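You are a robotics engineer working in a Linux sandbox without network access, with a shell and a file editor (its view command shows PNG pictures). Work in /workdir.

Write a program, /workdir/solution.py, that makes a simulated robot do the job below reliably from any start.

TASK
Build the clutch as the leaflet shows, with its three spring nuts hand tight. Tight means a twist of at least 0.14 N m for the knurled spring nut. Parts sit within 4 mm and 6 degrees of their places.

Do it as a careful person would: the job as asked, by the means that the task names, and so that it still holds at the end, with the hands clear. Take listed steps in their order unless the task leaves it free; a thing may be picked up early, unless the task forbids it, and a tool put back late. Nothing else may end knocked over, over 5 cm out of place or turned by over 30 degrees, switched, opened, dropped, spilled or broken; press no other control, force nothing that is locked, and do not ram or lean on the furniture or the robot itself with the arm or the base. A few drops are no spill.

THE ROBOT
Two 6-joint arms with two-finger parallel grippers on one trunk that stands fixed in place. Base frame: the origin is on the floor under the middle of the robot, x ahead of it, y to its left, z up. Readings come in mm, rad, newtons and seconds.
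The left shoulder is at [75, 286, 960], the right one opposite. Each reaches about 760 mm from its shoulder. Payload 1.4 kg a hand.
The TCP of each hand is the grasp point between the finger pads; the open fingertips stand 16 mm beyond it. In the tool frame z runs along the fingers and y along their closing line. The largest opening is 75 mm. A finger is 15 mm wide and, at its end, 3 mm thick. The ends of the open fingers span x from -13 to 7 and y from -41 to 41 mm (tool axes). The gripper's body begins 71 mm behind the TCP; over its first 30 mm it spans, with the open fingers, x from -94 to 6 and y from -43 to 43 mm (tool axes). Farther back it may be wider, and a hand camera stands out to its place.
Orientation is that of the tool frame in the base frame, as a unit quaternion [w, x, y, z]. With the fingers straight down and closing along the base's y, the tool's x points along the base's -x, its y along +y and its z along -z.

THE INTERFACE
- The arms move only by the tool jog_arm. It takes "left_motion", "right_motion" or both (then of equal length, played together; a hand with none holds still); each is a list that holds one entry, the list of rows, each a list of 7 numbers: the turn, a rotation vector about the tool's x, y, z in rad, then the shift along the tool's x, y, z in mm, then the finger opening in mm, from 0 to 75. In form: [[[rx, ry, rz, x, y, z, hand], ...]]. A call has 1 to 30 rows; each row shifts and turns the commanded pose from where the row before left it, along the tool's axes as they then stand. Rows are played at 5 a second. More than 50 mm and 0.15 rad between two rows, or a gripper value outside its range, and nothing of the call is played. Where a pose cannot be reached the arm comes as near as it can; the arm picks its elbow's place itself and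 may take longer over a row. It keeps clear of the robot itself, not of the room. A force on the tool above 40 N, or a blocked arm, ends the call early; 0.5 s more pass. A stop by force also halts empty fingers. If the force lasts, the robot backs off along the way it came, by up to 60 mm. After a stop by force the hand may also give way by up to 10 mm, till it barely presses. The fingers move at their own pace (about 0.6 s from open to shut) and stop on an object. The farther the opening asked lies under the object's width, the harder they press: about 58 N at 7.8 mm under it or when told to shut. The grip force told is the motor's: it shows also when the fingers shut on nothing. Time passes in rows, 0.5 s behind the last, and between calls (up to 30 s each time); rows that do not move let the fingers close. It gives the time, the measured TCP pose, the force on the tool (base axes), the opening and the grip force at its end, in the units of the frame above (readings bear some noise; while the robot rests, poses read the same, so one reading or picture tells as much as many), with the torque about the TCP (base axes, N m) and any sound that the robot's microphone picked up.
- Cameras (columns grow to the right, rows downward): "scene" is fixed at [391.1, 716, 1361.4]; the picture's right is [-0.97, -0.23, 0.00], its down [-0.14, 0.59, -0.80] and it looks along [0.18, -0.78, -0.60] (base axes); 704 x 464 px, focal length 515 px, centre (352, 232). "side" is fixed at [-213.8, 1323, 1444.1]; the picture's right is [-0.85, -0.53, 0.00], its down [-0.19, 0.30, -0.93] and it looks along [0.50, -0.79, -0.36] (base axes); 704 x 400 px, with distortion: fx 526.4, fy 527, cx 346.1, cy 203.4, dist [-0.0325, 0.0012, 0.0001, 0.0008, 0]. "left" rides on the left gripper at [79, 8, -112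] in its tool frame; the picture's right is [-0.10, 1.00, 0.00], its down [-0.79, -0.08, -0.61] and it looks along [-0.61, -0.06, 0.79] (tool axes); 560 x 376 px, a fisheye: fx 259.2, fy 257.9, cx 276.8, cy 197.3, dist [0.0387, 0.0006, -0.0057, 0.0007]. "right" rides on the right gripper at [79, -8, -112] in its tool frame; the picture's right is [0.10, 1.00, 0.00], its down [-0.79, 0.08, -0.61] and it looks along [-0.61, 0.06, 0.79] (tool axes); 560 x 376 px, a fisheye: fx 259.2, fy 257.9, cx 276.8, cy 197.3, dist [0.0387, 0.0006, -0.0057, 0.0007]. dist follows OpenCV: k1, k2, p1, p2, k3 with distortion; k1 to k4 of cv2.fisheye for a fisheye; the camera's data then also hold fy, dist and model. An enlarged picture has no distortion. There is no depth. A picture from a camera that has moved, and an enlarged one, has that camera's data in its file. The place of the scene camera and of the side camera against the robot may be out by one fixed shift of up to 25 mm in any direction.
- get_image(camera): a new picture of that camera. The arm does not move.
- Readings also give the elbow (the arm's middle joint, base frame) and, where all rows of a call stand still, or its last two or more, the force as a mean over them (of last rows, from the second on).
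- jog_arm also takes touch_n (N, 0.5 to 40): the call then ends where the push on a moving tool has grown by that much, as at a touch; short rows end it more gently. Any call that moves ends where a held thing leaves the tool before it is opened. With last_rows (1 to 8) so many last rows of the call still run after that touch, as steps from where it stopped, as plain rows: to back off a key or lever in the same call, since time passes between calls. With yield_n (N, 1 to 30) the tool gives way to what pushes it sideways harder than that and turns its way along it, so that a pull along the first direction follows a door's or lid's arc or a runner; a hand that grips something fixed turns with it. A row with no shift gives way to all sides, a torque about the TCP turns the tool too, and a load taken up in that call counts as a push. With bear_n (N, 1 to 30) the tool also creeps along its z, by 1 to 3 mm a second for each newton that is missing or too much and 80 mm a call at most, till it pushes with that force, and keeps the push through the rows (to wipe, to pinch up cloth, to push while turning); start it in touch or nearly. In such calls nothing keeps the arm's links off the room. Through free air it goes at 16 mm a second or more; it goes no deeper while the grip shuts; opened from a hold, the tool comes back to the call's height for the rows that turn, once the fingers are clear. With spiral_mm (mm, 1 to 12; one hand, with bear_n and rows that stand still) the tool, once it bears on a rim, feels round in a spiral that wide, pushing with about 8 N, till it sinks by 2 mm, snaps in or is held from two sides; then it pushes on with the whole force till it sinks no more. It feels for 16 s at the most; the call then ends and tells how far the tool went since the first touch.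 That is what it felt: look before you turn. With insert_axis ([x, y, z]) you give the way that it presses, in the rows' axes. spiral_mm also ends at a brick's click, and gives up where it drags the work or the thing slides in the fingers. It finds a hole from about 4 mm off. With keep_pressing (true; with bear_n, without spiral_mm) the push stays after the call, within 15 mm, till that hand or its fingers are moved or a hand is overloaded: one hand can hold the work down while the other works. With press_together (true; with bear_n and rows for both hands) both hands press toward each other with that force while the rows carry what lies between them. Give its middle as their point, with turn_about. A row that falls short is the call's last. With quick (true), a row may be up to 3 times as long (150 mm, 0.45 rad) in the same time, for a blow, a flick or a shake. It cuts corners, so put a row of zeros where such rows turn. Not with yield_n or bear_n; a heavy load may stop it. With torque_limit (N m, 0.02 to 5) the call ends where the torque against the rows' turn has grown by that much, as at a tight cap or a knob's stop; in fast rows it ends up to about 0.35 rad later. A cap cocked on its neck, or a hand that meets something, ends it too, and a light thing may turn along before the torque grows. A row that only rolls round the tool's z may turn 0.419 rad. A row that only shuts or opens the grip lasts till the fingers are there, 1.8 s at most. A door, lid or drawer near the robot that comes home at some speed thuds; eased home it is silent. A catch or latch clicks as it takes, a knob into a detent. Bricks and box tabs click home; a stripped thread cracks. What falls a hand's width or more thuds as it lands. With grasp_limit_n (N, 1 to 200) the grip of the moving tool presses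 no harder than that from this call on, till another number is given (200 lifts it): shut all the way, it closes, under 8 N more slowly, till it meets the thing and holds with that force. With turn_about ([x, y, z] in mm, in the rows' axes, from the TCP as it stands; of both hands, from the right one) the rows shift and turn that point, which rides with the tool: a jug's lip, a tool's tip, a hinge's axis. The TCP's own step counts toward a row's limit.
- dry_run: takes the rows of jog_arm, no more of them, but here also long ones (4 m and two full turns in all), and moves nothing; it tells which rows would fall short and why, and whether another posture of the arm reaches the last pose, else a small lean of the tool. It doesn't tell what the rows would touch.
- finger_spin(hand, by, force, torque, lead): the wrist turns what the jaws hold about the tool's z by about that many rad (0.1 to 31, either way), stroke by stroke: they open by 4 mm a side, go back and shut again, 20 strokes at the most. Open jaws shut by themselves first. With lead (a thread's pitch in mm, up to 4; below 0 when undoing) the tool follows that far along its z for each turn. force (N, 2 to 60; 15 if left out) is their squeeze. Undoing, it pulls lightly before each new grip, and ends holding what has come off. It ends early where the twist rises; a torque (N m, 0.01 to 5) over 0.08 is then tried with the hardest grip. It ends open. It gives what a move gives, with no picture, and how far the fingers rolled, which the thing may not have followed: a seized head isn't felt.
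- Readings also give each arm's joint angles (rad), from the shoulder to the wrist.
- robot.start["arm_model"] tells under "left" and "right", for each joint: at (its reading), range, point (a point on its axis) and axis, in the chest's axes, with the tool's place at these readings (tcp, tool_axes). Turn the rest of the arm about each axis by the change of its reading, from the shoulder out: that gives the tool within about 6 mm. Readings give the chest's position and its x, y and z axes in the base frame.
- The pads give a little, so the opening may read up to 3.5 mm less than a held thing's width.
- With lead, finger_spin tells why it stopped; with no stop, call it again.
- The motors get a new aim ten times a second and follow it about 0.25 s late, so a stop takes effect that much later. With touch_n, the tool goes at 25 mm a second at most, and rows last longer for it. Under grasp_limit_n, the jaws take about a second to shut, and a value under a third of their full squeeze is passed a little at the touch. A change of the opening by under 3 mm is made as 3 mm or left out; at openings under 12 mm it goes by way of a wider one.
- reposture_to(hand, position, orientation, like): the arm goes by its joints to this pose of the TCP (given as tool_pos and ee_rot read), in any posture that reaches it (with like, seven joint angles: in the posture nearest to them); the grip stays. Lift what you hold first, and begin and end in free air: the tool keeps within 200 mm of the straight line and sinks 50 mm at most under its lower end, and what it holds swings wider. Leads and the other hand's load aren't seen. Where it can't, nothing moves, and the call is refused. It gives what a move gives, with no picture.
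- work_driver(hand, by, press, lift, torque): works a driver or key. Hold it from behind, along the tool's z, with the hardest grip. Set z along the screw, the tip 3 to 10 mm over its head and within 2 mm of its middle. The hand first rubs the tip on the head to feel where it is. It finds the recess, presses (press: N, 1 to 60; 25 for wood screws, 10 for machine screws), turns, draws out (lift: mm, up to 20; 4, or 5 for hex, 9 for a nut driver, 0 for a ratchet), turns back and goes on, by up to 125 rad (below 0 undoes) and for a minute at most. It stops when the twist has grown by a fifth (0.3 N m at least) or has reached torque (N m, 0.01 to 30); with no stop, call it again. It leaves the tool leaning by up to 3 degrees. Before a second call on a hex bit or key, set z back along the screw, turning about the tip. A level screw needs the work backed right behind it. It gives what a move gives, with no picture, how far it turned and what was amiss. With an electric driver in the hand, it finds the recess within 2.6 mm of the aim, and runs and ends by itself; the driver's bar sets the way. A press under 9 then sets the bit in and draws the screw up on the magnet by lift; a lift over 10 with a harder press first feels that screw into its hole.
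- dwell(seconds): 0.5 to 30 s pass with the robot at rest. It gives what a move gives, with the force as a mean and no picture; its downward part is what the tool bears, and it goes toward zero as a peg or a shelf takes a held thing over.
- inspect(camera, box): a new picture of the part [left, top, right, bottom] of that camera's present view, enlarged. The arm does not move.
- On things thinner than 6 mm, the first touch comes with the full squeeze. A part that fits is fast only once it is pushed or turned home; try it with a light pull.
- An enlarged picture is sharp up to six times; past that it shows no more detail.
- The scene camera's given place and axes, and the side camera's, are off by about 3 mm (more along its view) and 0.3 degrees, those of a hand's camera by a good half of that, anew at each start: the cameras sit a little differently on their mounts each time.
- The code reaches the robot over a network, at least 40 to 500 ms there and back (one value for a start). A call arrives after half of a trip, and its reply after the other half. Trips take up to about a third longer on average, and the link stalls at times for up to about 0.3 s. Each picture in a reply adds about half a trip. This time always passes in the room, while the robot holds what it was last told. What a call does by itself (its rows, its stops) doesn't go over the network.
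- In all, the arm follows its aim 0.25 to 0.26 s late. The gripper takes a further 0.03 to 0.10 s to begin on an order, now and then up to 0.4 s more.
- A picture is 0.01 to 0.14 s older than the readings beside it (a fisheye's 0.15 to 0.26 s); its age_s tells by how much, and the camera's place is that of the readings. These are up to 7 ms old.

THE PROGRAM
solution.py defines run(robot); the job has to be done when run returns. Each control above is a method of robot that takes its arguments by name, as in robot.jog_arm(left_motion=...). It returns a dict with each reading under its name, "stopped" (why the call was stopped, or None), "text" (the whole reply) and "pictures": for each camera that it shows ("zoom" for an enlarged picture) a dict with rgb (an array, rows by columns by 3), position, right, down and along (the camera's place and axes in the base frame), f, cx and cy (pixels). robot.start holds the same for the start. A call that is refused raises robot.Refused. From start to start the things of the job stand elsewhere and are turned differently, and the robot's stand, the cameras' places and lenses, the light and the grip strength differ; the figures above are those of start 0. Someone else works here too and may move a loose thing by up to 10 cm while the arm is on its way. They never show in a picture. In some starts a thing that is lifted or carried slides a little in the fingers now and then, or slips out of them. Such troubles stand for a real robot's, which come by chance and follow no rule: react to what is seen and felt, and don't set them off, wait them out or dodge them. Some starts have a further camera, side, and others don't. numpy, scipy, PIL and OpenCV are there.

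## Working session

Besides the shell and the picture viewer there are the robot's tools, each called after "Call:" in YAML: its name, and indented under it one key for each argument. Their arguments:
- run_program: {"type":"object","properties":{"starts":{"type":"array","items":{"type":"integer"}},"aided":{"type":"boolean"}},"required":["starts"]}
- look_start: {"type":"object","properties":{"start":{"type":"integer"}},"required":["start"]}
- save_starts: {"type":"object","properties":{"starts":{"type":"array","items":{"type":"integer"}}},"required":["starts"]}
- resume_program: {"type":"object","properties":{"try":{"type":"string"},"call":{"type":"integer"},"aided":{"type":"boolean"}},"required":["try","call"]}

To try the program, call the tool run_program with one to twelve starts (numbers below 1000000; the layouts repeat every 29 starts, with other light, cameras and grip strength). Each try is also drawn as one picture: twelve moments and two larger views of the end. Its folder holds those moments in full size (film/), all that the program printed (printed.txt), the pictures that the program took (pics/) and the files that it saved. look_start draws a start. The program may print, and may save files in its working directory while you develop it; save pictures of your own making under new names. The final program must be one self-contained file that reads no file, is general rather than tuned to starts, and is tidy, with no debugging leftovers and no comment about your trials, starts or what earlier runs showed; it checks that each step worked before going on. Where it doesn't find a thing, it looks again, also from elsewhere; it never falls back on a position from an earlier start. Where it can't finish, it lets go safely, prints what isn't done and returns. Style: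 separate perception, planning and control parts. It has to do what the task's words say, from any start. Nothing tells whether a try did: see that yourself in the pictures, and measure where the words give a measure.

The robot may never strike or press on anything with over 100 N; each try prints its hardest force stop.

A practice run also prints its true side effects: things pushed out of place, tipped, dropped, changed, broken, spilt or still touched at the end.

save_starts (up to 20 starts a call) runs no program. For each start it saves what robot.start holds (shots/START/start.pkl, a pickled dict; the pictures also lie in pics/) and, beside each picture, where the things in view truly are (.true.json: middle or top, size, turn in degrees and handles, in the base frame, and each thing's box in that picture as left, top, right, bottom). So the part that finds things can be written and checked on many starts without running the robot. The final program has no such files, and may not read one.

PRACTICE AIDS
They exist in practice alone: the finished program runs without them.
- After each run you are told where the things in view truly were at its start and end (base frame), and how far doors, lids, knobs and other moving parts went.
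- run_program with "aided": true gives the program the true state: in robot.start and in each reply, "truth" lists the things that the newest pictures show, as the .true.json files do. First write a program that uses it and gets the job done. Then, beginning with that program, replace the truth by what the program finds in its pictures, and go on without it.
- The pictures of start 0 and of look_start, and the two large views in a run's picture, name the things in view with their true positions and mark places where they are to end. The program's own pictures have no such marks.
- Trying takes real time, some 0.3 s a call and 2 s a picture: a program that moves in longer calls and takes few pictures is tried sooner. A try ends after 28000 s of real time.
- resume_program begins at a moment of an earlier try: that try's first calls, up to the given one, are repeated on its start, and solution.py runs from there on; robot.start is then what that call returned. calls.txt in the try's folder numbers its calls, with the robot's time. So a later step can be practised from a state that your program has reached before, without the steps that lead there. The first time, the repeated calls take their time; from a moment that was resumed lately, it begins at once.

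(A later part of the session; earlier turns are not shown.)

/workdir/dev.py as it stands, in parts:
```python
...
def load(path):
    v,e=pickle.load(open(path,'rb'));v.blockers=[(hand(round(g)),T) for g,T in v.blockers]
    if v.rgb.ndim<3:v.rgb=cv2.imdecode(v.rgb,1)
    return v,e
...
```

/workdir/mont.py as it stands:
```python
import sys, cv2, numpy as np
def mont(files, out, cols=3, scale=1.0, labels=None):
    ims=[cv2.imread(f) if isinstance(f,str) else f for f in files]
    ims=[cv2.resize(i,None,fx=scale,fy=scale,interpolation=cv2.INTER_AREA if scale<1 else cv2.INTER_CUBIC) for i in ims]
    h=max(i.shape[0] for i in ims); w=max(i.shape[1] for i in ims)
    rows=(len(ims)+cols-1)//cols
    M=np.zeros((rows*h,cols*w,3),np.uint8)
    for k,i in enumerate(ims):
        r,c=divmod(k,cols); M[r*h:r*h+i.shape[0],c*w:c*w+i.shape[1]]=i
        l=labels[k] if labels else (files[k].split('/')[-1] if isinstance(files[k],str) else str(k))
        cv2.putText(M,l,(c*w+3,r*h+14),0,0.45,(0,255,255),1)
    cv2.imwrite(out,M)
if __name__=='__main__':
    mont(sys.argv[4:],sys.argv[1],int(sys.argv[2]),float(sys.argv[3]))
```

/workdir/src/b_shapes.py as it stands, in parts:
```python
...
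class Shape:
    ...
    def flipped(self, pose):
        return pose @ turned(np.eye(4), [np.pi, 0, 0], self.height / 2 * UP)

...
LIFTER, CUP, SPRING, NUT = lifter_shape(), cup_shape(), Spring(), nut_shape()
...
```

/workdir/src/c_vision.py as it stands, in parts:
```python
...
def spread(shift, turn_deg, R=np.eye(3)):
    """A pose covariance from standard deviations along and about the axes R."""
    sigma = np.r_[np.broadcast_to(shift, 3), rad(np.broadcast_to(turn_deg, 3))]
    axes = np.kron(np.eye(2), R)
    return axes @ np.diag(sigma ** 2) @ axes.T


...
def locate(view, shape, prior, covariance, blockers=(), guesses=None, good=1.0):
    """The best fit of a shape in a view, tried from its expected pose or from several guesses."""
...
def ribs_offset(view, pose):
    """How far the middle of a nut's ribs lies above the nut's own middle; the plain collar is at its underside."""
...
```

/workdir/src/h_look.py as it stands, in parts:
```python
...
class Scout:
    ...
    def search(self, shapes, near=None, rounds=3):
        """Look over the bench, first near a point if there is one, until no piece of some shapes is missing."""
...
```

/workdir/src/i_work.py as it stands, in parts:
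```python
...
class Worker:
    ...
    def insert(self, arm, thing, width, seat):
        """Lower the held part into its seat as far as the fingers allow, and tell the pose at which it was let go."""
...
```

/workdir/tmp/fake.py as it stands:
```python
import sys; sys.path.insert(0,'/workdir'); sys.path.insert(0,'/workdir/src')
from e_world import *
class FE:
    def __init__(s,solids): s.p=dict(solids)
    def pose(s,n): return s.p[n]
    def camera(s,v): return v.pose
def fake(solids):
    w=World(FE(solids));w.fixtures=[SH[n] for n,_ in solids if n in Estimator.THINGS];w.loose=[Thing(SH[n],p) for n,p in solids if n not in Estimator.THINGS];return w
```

```bash
cd /workdir && python3 - <<'E'
import re,glob
# per nut: how far the truth of the nut wandered, per start
for d in sorted(glob.glob('runs/029_start1*')):
    L=open(d+'/log.txt').read().split('\n');out=[];cur=None
    for l in L:
        if ' strokes ' in l:
            cur=[' '.join(l.split()[3:6:2]),[],[]];out.append(cur)
        if cur and '  tighten' in l:
            v=[float(x) for x in re.search(r'tighten \[(.*?)\]',l).group(1).split()];cur[1].append('%.2f'%(sum(sorted(v)[-2:])/2))
        if cur and re.search('TRUTH (run down|tightened)',l):cur[2].append(re.search(r"'yaw', ([-\d]+)",l).group(1))
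    print(d[-3:]);
    for c in out:print('   ',c[0],' '.join(x[1:] for x in c[1]),'|',' '.join(c[2]))
E
grep -A26 "2102 c1157 strokes" runs/029_start117/log.txt | grep "  stroke " | cut -c1-80 | head -0; awk '$1>=2125 && $1<=2380' runs/029_start117/log.txt | grep "felt" | cut -c12-90
```

```text
116
    right 60 .24 .29 | 125 85 50
    left 65 .10 .24 .17 .14 .14 .18 .14 .18 .23 .07 .18 .17 | 50 50 50 50 50 50 50 50 50 50 50 50 50
    left 65 .22 .15 .26 .15 .23 .18 .18 .21 .17 .13 .14 .18 | 50 50 50 50 50 50 50 50 50 50 50 50 50
    left 65 .11 .16 .16 .17 .21 .17 .17 .17 .32 .20 .21 .28 | 50 50 50 50 50 50 50 50 50 50 50 50 50
117
    right 45 .21 .23 | 100 53 20
    left 55 .25 .25 | 21 21 21
    right 50 .27 .17 .17 .20 .13 .21 .13 .17 .17 .15 .14 .16 | -101 -142 -144 -155 -158 -159 -161 -162 -163 -164 -165 -166 -167
120
125
    left 10 .17 .27 .26 | 34 -2 -32 -67
    left 10 .17 .29 .21 | -67 -67 -67 -67
    left 20 .21 .24 | -68 -106 -139
129
    right 55 .11 .17 .20 .15 .24 .15 .22 .17 .27 .24 | 119 68 35 9 5 2 -2 -5 -7 -9 -12
    right 30 .18 .29 .22 | 128 89 56 53
    left 50 .17 .24 .23 | -12 -12 -12 -12
130
    left 20 .21 .27 | 138 108 83
    left 50 .18 .18 .23 .23 | -82 -114 -126 -149 -152
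    left 15 .18 .24 .28 | 83 83 83 83
133
    left 65 .23 .18 .27 .21 | 54 -2 -24 -42 -44
    left 65 .17 .18 .17 .14 .28 .27 | 85 30 25 17 14 10 2
    right 70 .05 .08 .16 .20 .18 .17 .18 .11 .15 .20 .12 .21 | 2 2 2 3 3 3 3 3 3 3 3 3 3
    right 70 .17 .12 .17 .18 .15 .17 .18 .18 .16 .26 .20 | 3 3 3 3 3 3 3 3 3 3 3 3
136
    left 55 .22 .32 | -143 177 143
    left 40 .21 .33 | -70 -105 -140
    right 65 .22 .28 | 144 144 144
141
    right 55 .20 .26 .27 | -88 -131 -159 -179
    right 55 .20 .29 .21 | -178 -178 -178 -178
    right 55 .17 .24 .33 | 31 12 -20 -42
144
    right 35 .32 .34 | 25 -15 -50
    left 30 .28 .30 | 54 11 -17
    right 25 .19 .27 .31 | -50 -50 -50 -50
    felt -11.5 27.70 [0.   0.   0.02] [ 3.7  1.4 -0.9]
    felt -23.6 27.70 [-0.02  0.05  0.02] [ 5.6  1.6 -1.3]
    felt -35.6 27.70 [-0.02  0.02  0.02] [2.5 0.1 0. ]
    felt -47.5 27.70 [ 0.02 -0.05  0.04] [ 0.5  0.2 -1.1]
    felt -59.7 27.70 [-0.05  0.07 -0.01] [4.5 2.5 0.5]
    felt -11.0 17.60 [-0.03  0.05  0.06] [3.1 0.8 1.1]
    felt -23.2 17.60 [0.06 0.16 0.29] [ 8.4  0.8 -0.3]
    felt -34.8 17.60 [-0.11  0.11  0.21] [ 0.8 -1.2  2.9]
    felt -47.3 18.00 [0.05 0.   0.25] [6.5 2.  0.5]
    felt -59.7 18.00 [ 0.09 -0.03  0.15] [-2.9 -4.1 -0.1]
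    felt -10.4 17.80 [-0.01 -0.04  0.14] [4.4 0.7 1. ]
    felt -23.3 17.60 [-0.06  0.02  0.13] [ 5.6  2.  -0.8]
    felt -35.3 16.90 [0.02 0.02 0.12] [5.4 2.5 0.4]
    felt -47.2 17.10 [0.02 0.04 0.21] [2.4 0.1 0.2]
    felt -59.7 17.50 [ 0.03 -0.11  0.17] [ 0.3 -1.9  0.1]
```

```bash
cd /workdir && awk '$1>=2102 && $1<=2335' runs/029_start117/log.txt | grep -v "settle\|travel" | cut -c12-100 | sed -e 's/  stroke//' | tr -s ' ' | awk '{printf "%s%s",$0,(NR>8 && NR%2?"  |":"\n")}'; ls runs/029_start117/dbg | tail -n +433 | head -10 | tr '\n' ' '; python3 mont.py tmp/o.png 3 0.7 runs/029_start117/dbg/433* runs/029_start117/dbg/439* runs/029_start117/dbg/442*
```

```text
#431 left basket q 0.60 460 innov [0. 0. 0.] [-0. -0. 0.] sur 0
#432 right basket q 0.62 467 innov [ 0.9 -1.1 0.2] [-0.1 0. -0. ] sur 2
seated ['#433', '#434'] 0.71(88,t1) 0.72(88,t1) [ 20.9 -12. 87.9] tilt 0.5 yaw -79.6
 TRUTH seated (array([-0.4, -0.2, 0.3]), 'tilt', 0, 'believed 0', 'z', [828.0, 841.0], 
strokes right pitch 50 stroke 90
#435 right basket q 0.62 228 innov [ 1.7 -1. -0.2] [-0. 0. -0.] sur 5
#436 right nut q 0.62 128 innov [ 0.2 0.3 -0.3] [-0.7 0.2 0. ] ribs -0.46 3.74 sur 1
#437 right basket q 0.60 340 innov [-0. -0.4 -0.4] [ 0. 0. -0.1] sur 1
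#438 right nut q 0.73 131 innov [ 0.3 0.1 -0.1] [-0. -0.3 0. ] ribs 0.75 4.49 sur 1  | lower -0.7,0.3,-20.9/-2 -0.2,0.2,-16.7/-2 -0.4,0.4,-12.1/-1 0.8,0.5,-6.0/-2 -0.9,-0.5,-
#439 right basket q 0.57 341 innov [-0.7 0.9 0.1] [0.1 0. 0.1] sur 1  |#440 right nut q 0.80 75 innov [-0.1 0.5 0.1] [ 0.2 -0.1 0. ] ribs 1.48 5.97 sur 1
 87 [-0.9 -1.9 -2.7] [0.2 0.5 0.3]  | 174 [-0.1 -0.6 -0.9] [-0.1 -0.3 0.1]
 261 [-0. -1.1 -1. ] [-0.1 -0.1 0.1]  | 348 [ 0.1 -0.9 -1.2] [-0.2 0.1 0.2]
 435 [ 0.5 -0.9 -1.4] [-0.1 -0.2 -0.1]  | 522 [ 0. -0.8 -1.2] [-0. -0.1 0.4]
 609 [-0.1 -1.7 -0.8] [-0.1 -0. 0.1]  | 696 [-1.1 0.3 -0.8] [0.1 0.1 0.1]
 783 [ 0.9 -0.1 -0.2] [ 0.1 -0.1 -0.1]  | 870 [ 0.1 0.9 -1.7] [-0.1 0. 0.1]
 957 [ 0.2 0.7 -2.8] [-0. -0. -0.1]  | 1044 [ 0.9 -0.2 0.3] [0.2 0. 0.1]
 1131 [0.1 0.4 0.3] [-0.1 -0. 0.3]  | 1218 [-0.8 0.2 0.9] [-0.1 0.1 0.1]
 1305 [-0. 0.4 0.2] [-0.2 0.1 0.2]  | 1392 [ 0.3 -0.2 1. ] [ 0.1 -0.1 0.3]
 1479 [0.4 0.1 1. ] [0. 0.1 0.2]  | 1566 [ 1.1 -0. 0.7] [0.2 0.2 0.4]
 1653 [ 0.1 -0.5 1. ] [-0.1 -0. 0.3]  | 1740 [0.2 0.9 0.5] [0.2 0.1 0.2]
 1827 [-0.1 -0.4 0.8] [ 0.1 -0. 0.4]  | 1914 [0.5 1. 1.3] [0.2 0. 0.3]
 2001 [-0.7 0.7 1.5] [-0.1 0. 0.3]  | 2088 [ 3.3 10.5 8.3] [ 3.7 -3.1 5.2]
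 2175 [ -8.7 -11.2 -16.1] [-5.9 5.7 -5.3]  | 2262 [ 0.3 -1.8 -2.1] [-0. 0.2 0.3]
 TRUTH run down (array([ 0.5, -8.2, -5.4]), 'tilt', 0, 'believed 0', 'z', [822.0, 835.0]  |433_seated.jpg 434_seated.jpg 435_right_clutch_basket.jpg 436_right_knurled_spring_nut.jpg 437_right_clutch_basket.jpg 438_right_knurled_spring_nut.jpg 439_right_clutch_basket.jpg 440_right_knurled_spring_nut.jpg 441_left_clutch_basket.jpg 442_right_clutch_basket.jpg 
```

View /workdir/tmp/o.png

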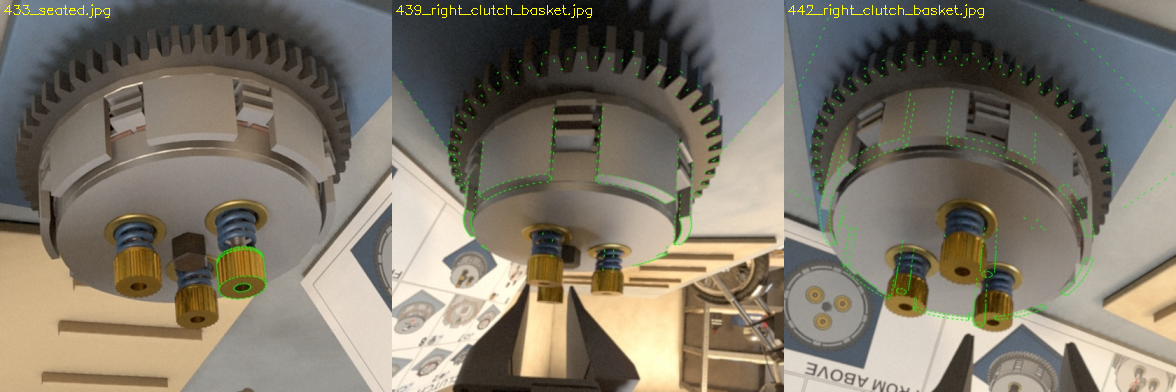

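```bash
cd /workdir && awk '$1>=2290 && $1<=2336' runs/029_start117/log.txt | cut -c1-170; sed -n 1199,1212p runs/029_start117/calls.txt | cut -c1-200; grep -h "  stroke " runs/029_*/log.txt runs/026_*/log.txt runs/028_*/log.txt | tr -d '[]' | awk '{m=0;for(i=5;i<=7;i++){a=$i<0?-$i:$i;if(a>m)m=a}; r=0;for(i=8;i<=10;i++){a=$i<0?-$i:$i;if(a>r)r=a}; n++; if(m>5||r>1.5)print} END{print n}'
```

```text
2295 c1199   stroke 1914 [0.5 1.  1.3] [0.2 0.  0.3]
2295 c1199   settle 0 [0.5 1.  1.3] [0.2 0.  0.3] -> [0.5 1.  1.3] [0.2 0.  0.3] press 3.9 
2303 c1200   stroke 2001 [-0.7  0.7  1.5] [-0.1  0.   0.3]
2303 c1200   settle 0 [-0.7  0.7  1.5] [-0.1  0.   0.3] -> [-0.7  0.7  1.5] [-0.1  0.   0.3] press 3.8 
2310 c1201   stroke 2088 [ 3.3 10.5  8.3] [ 3.7 -3.1  5.2]
2314 c1204   settle 3 [ 3.3 10.5  8.3] [ 3.7 -3.1  5.2] -> [ 3.  10.4  6.2] [ 1.2 -1.8  1.7] press -18.5 UNSETTLED
2322 c1205   stroke 2175 [ -8.7 -11.2 -16.1] [-5.9  5.7 -5.3]
2325 c1207   settle 2 [ -8.7 -11.2 -16.1] [-5.9  5.7 -5.3] -> [-0.4 -1.1 -1.9] [-0.2  0.3 -0.4] press 3.6 
2332 c1208   stroke 2262 [ 0.3 -1.8 -2.1] [-0.   0.2  0.3]
2333 c1209   settle 1 [ 0.3 -1.8 -2.1] [-0.   0.2  0.3] -> [-0.3 -0.5 -1.1] [ 0.1  0.1 -0.2] press 4.7 
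2333 c1210   TRUTH run down (array([ 0.5, -8.2, -5.4]), 'tilt', 0, 'believed 0', 'z', [822.0, 835.0], 'yaw', -101.0)
2333 c1210   settle 0 [-0.3 -0.5 -1.1] [ 0.1  0.1 -0.2] -> [-0.3 -0.5 -1.1] [ 0.1  0.1 -0.2] press 4.7 
1199 2295.7 s jog_arm
1200 2303.1 s jog_arm
1201 2310.4 s jog_arm
1202 2311.9 s jog_arm
1203 2313.4 s jog_arm
1204 2314.7 s jog_arm
1205 2322.0 s jog_arm
1206 2323.8 s jog_arm
1207 2325.1 s jog_arm
1208 2332.5 s jog_arm
1209 2333.8 s jog_arm
1210 2334.2 s get_image
1211 2335.7 s jog_arm
1212 2337.4 s jog_arm
1112 c806   stroke 87 -1.7 -0.4 -8.  -1.1  1.1  0.2
1351 c869   stroke 87 -0.1 -2.1 -6.8 -0.1  0.6 -0.1
2310 c1201   stroke 2088  3.3 10.5  8.3  3.7 -3.1  5.2
2322 c1205   stroke 2175  -8.7 -11.2 -16.1 -5.9  5.7 -5.3
3495 c2496   stroke 1392  1.6 -0.5  6.1 -0.2 -0.3 -0.2
1358 c931   stroke 1218  0.7  0.3 -5.1 0.1 0.3 0.4
1409 c944   stroke 1740 -1.2 -1.8 -6.8  0.6  0.5 -0.2
1837 c1161   stroke 1305 -1.4  0.1 -5.3 0.1 0.8 0.1
2127 c1324   stroke 77 -0.6 -1.  -6.2 0.2 0.5 0.4
2214 c1340   stroke 1001 -1.4  1.7 -6.  0.4 0.5 0. 
1905 c1556   stroke 261 -0.5  1.6 -5.7 0.3 0.3 0.2
1981 c1570   stroke 1131 -1.6  0.8 -7.9 0.5 0.7 0.1
2071 c1590   stroke 2088 -0.1  1.3 -7.5 0.6 0.6 0.1
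1728 c1170   stroke 87 -0.5  0.1 -5.4 0.3 0.8 0.1
1225 c868   stroke 174  0.3 -1.6 -6.8 -0.5  0.6  0.1
1589 c1041   stroke 27  0.1 -1.5  6.4 -0.  -0.6  0. 
1677 c1068   stroke 540 0.8 2.  6.2  0.2 -0.   0.2
2379 c1319   stroke 2257 -1.9  1.2 -5.5 -0.3  0.7  0.3
1619 c934   stroke 1566 -0.2 -0.7 -5.3 -0.2  0.3 -0. 
1065 c852   stroke 87 -0.4 -0.5 -6.8 0.2 0.9 0. 
1099 c914   stroke 174 -1.   2.5 -5.7 0.5 0.7 0. 
1288 c896   stroke 87 -2.  -1.4 -5.1  0.1  1.  -0.1
 373 c166   stroke 2001 -0.8  0.4 -6.9 -0.1  0.6  0.2
 584 c312   stroke 87  0.6 -1.8 -6.7 -0.3  0.3  0. 
 993 c469   stroke 957 -0.5 -0.6 -7.4 -0.2  0.6 -0. 
1056 c482   stroke 1653 -0.9 -1.9 -5.8 -0.3  0.6  0. 
 490 c271   stroke 87 -0.1 -3.3 -7.3 -0.3  0.3  0.2
 721 c296   stroke 870 -1.1  0.3 -5.7 0.4 0.6 0. 
1029 c436   stroke 87 -1.4 -1.  -5.3 0.7 0.8 0.2
1685
```

```bash
cd /workdir && W=175 ./S runs/029_start116 15 | head -24; python3 mont.py tmp/o.png 4 0.55 $(awk '$1>=2315 && $1<=2400' runs/029_start116/log.txt | grep -o "#[0-9]* \(right\|left\) nut\|#[0-9]* identify_small" | head -8 | sed 's/#\([0-9]*\).*/\1/' | while read n; do ls runs/029_start116/dbg/$(printf %03d $n)_*; done)
```

```text
2319 c1416 CHECKPOINT 15
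2324 c1419 #395 right nut q 0.47 134 innov [-1.4  0.2  6. ] [-0.1 -0.7  0.8] ribs -0.09 -0.09 sur 1
2330 c1422 #397 right nut q 0.46 161 innov [ 1.8  0.4 -7.3] [-0.1  0.4  1.5] ribs 0.23 0.14 sur 14
2337 c1425 #399 right nut q 0.41 142 innov [0.1 0.1 0.5] [ 0.  -0.2 -0.5] UNSEEN
2342 c1428 #401 right nut q 0.40 180 innov [-1.1  0.5  0.2] [ 0.  -0.1 -0.1] UNSEEN
2342 c1428 MOVE knurled spring nut [ 430.5 -277.5  749.1] tilt 85.4 yaw 1.0 right cost 0.15 pitch 10 rest [ 423.2 -487.7  749.4] tilt 90.0 yaw 63.6
2347 c1430 #402 right nut q 0.40 165 innov [-1.7  0.1  4.3] [ 0.  -0.1 -0.5] UNSEEN
2350 c1432 #403 right nut q 0.41 169 innov [ 1.1 -0.  -0.8] [-0.   0.4  0.3] UNSEEN
2350 c1432 TROUBLE the knurled spring nut is no longer where it was 
2353 c1433 search ['knurled spring nut'] [ 437. -277.  740.]
2367 c1440 #407 right nut q 0.49 136 innov [ 0.1 -0.6 -1. ] [ 0.  -1.4 -0.5] ribs 0.53 0.53 sur 0
2372 c1443 #409 right nut q 0.45 162 innov [ 0.1 -0.3  0.8] [-0.1  0.1  1.5] ribs 0.07 0.60 sur 5
2379 c1446 #411 right nut q 0.42 142 innov [0.1 0.1 0.5] [ 0.  -0.2 -0.5] UNSEEN
2384 c1449 #413 right nut q 0.36 183 innov [-0.7  0.4  0. ] [-0.   0.1  0.2] UNSEEN
2384 c1449 MOVE knurled spring nut [ 430.6 -277.3  748.9] tilt 85.4 yaw 1.0 right cost 0.15 pitch 10 rest [ 423.2 -487.6  749.4] tilt 90.0 yaw 63.6
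2390 c1451 #414 right nut q 0.39 165 innov [-2.  -0.4  4.2] [ 0.   0.  -0.1] UNSEEN
2392 c1453 #415 right nut q 0.40 169 innov [ 1.4 -0.3 -1.2] [-0.1  2.2  0.4] UNSEEN
2392 c1453 TROUBLE the knurled spring nut is no longer where it was 
2404 c1458 search ['knurled spring nut'] [ 437. -277.  740.]
2418 c1464 #420 right nut q 0.48 137 innov [ 0.1 -0.6 -1.1] [ 0.   0.3 -0.3] ribs 0.33 0.33 sur 0
2423 c1467 #422 right nut q 0.45 162 innov [ 0.3 -0.3  0.4] [-0.1  0.1  1.4] ribs 0.27 0.61 sur 4
2430 c1470 #424 right nut q 0.51 142 innov [ 1.4  3.5 -4.1] [ 0.2  1.2 -3.1] ribs 0.12 0.73 sur 19
2435 c1473 #426 right nut q 0.44 189 innov [ 0.8  0.3 -0.7] [-0.1  6.1  1.4] UNSEEN
2435 c1473 MOVE knurled spring nut [ 430.5 -277.1  749.1] tilt 85.7 yaw 0.1 right cost 0.16 pitch 9 rest [ 423.2 -487.6  749.4] tilt 90.0 yaw 63.6
```

View /workdir/tmp/o.png

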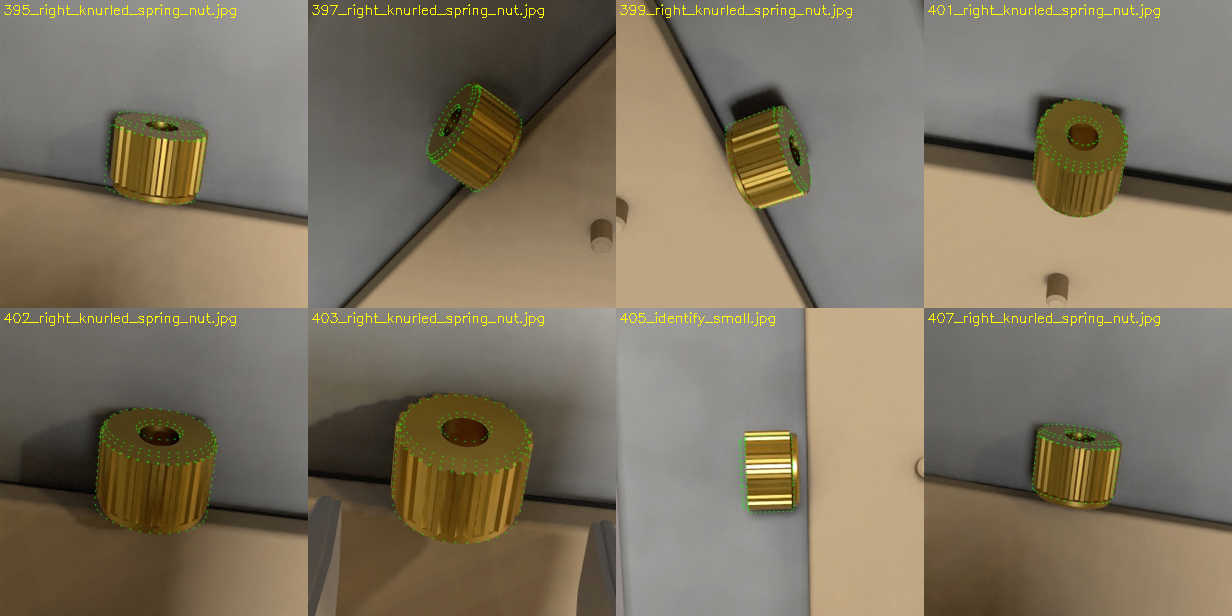

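```bash
cd /workdir && sed -n 143,161p src/b_shapes.py; sed -n 283,322p src/b_shapes.py; sed -n 127,137p src/c_vision.py; sed -n 208,236p src/c_vision.py; sed -n 274,290p src/c_vision.py; cat > tmp/nf.py <<'E'
import sys,glob;sys.path.insert(0,'/workdir/tmp')
from fake import *
def both(p):
    v,e=load(p)
    if e.get('shape')!=NUT.name or 'pose' not in e:return
    S=[(SH[n],T) for n,T in e['solids']];o=[]
    for T in(e['pose'],NUT.flipped(e['pose'])):
        f=locate(v,NUT,T,spread(1.5,3),S);o.append((f.quality,ribs_offset(v,f.pose)))
    return e,o
if __name__=='__main__':
  for p in sys.argv[1:]:
    r=both(p)
    if r:print(p.split('/')[-1],np.round(r[1],2).ravel())
E
python3 tmp/nf.py runs/029_start116/views/{395,397,399,401,402,403,407}_right.pkl
```

```text
    def turns(self):
        """The turns about z that leave the shape as it is, in steps of 10 degrees for a round one."""
        return np.array([frame(R=rot_z(a)) for a in np.arange(0, 2 * np.pi - 1e-6, self.period or rad(10))])

    def ways_up(self, pose):
        """The poses, either end up, that are the same as this one."""
        return [pose]

    def lookalikes(self, pose):
        """Nearby poses that a fit could mistake for this one."""
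        return [pose @ frame(R=rot_z(a)) for a in self.false_turns]

    def flipped(self, pose):
        return pose @ turned(np.eye(4), [np.pi, 0, 0], self.height / 2 * UP)

    def untwisted(self, pose, like):
        """A pose of a round shape, with the spin about its axis taken from another pose."""
        return pose if self.period else frame(pose[:3, 3], rot(swing(like[:3, 2], pose[:3, 2])) @ like[:3, :3])

def turned_shape(name, profile, solids):
    """A round part from its outline (r, z), which runs from the underside outward, up and inward again."""
    profile = np.array(profile, float)
    s = Shape(name, profile[:, 1].max(), profile[:, 0].max())
    for before, (r, z), after in zip(np.roll(profile, 1, 0), profile, np.roll(profile, -1, 0)):
        if r > 0:
            a = np.linspace(0, 2 * np.pi, 36 if r > 6 else 18, endpoint=False)
            radial = np.c_[np.cos(a), np.sin(a), 0 * a]
            faces = [radial * dz - UP * dr for dr, dz in unit([(r, z) - before, after - (r, z)])]
            s.crease(radial * r + z * UP, np.cross(UP, radial), *faces)
            if after[0] == r and after[1] > z:
                s.cylinder(r, z, after[1], 10 if after[1] > z + 3 else 2)
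    for solid in solids:
        s.solid(*solid)
    return s


def lifter_shape():
    stem, head, neck, top, tip, bevel = 3.8, 8.0, 13.3, 20.6, 1.0, 0.8
    return turned_shape("clutch lifter", [(0, 0), (stem - tip, 0), (stem, tip), (stem, neck), (head, neck),
                                          (head, top - bevel), (head - bevel, top), (0, top)],
                        [(0, stem, 0.6, neck), (0, head, neck, top - 0.6)])


def cup_shape():
    body, flange, neck, top, bore, hole, bevel = 10.52, 12.5, 20.5, 22.05, 9.37, 4.17, 0.45
    return turned_shape("spring cup", [(hole, 0), (body - bevel, 0), (body, bevel), (body, neck), (flange, neck),
                                       (flange, top), (bore, top), (bore - 0.5, 1.5), (hole, 1.5)],
                        [(bore, body, 0.3, top), (bore, flange, neck, top), (hole, body, 0.3, 1.5)])


def nut_shape():
    rim, collar, neck, top, hole, sink, bevel, ribs = 9.4, 9.05, 1.53, 13.1, 3.28, 3.77, 0.49, 9.45
    s = turned_shape("knurled spring nut", [(sink, 0), (collar - bevel, 0), (collar, bevel), (collar, neck),
                                            (rim, neck), (rim, top), (hole, top), (hole, 0.4)],
                     [(hole, collar, 0.3, top), (hole, rim, neck, top)])
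    s.cylinders = []
    s.cylinder(ribs, neck, top, 10)
    return s

class Fit:
    """A fitted pose, the share of its edges that were found, their count and the information that they give."""

    def __init__(self, pose, quality=0.0, count=0, information=np.zeros((6, 6)), surprise=0.0, pull=np.zeros(6)):
        self.pose, self.quality, self.count = pose, quality, count
        self.information, self.surprise, self.pull = information, surprise, pull

    @property
    def score(self):
        return self.quality - 0.002 * self.surprise

def locate(view, shape, prior, covariance, blockers=(), guesses=None, good=1.0):
    """The best fit of a shape in a view, tried from its expected pose or from several guesses."""
    reach = 3 * np.sqrt(np.linalg.eigvalsh(covariance[:3, :3])[-1])
    best = Fit(prior)
    for guess in guesses or [prior]:
        starts = [guess]
        slid = slide(view, shape, guess, reach, blockers)[0]
        if norm(slid[:3, 3] - guess[:3, 3]) * view.scale_at(guess[:3, 3]) > 3:
            starts.insert(0, slid)
        for start, stages in itertools.product(starts, (NARROW, WIDE)):
            fit = refine([view], shape, start, prior, covariance, blockers, stages)
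            if fit.score > best.score:
                best = fit
            if best.score > good:
                break
        if best.score > good:
            break
    return polish(view, shape, best, prior, covariance, blockers)


def polish(view, shape, fit, prior, covariance, blockers):
    """The best of a fit and its lookalikes."""
    if not fit.count:
        return fit
    end_on = shape is SPRING and SPRING.end_on(apply(inv(fit.pose), view.eye))
    starts = [fit.pose] + ([] if end_on else shape.lookalikes(fit.pose))
    return max((refine([view], shape, start, prior, covariance, blockers, NARROW[1:]) for start in starts),
               key=lambda other: other.score)

def ribs_offset(view, pose):
    """How far the middle of a nut's ribs lies above the nut's own middle; the plain collar is at its underside."""
    eye = apply(inv(pose), view.eye)
    if np.hypot(*eye[:2]) < 0.6 * norm(eye):
        return 0.0
    around = np.arctan2(eye[1], eye[0]) + rad(np.arange(-52.5, 52.5, 1.5))
    heights = np.linspace(-1.0, NUT.height + 1.0, 61)
    points = apply(pose, np.array([[polar(9.2, a, z) for a in around] for z in heights]))
    usable = ~view.hidden(points[::10].reshape(-1, 3)).reshape(-1, len(around)).any(0)
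    if usable.sum() < 25:
        return 0.0
    shade = np.log(sample(view.rgb[..., 1].astype(np.float32), view.project(points[:, usable])) + 10)
    waves = (shade - cv2.blur(shade, (11, 1))) @ (np.exp(24j * around[usable]) * np.hanning(usable.sum()))
    typical = waves[15:46].mean()
    ribbed = np.clip(2 * (waves / typical).real - 0.5, 0, 1)
    return float(ribbed @ heights / ribbed.sum() - NUT.height / 2)
395_right.pkl [ 0.47 -0.26  0.59  0.88]
397_right.pkl [0.48 0.28 0.73 1.01]
399_right.pkl [0.46 0.08 0.72 0.86]
401_right.pkl [0.41 0.99 0.64 0.92]
402_right.pkl [0.39 0.25 0.61 0.67]
403_right.pkl [0.41 0.2  0.6  0.63]
407_right.pkl [0.48 0.44 0.7  1.29]
```

```bash
cd /workdir && ls && wc -l src/*.py
```

```text
L
S
T
__pycache__
bak
chk.py
dev.py
dev0.py
ed.py
g1.py
g2.py
g3.py
g4.py
g5.py
g6.py
g7.py
j1.py
kin.py
mont.py
pfit.py
pics
r1.py
runs
shots
solution.py
src
start0
t1.py
t2.py
t3.py
t4.py
t5.py
tmp
tr.py
vis0.py
   113 src/a_geom.py
   486 src/b_shapes.py
   289 src/c_vision.py
   275 src/d_arm.py
   377 src/e_world.py
   342 src/f_plan.py
   312 src/g_control.py
   259 src/h_look.py
   246 src/i_work.py
   169 src/j_job.py
  2868 total
```

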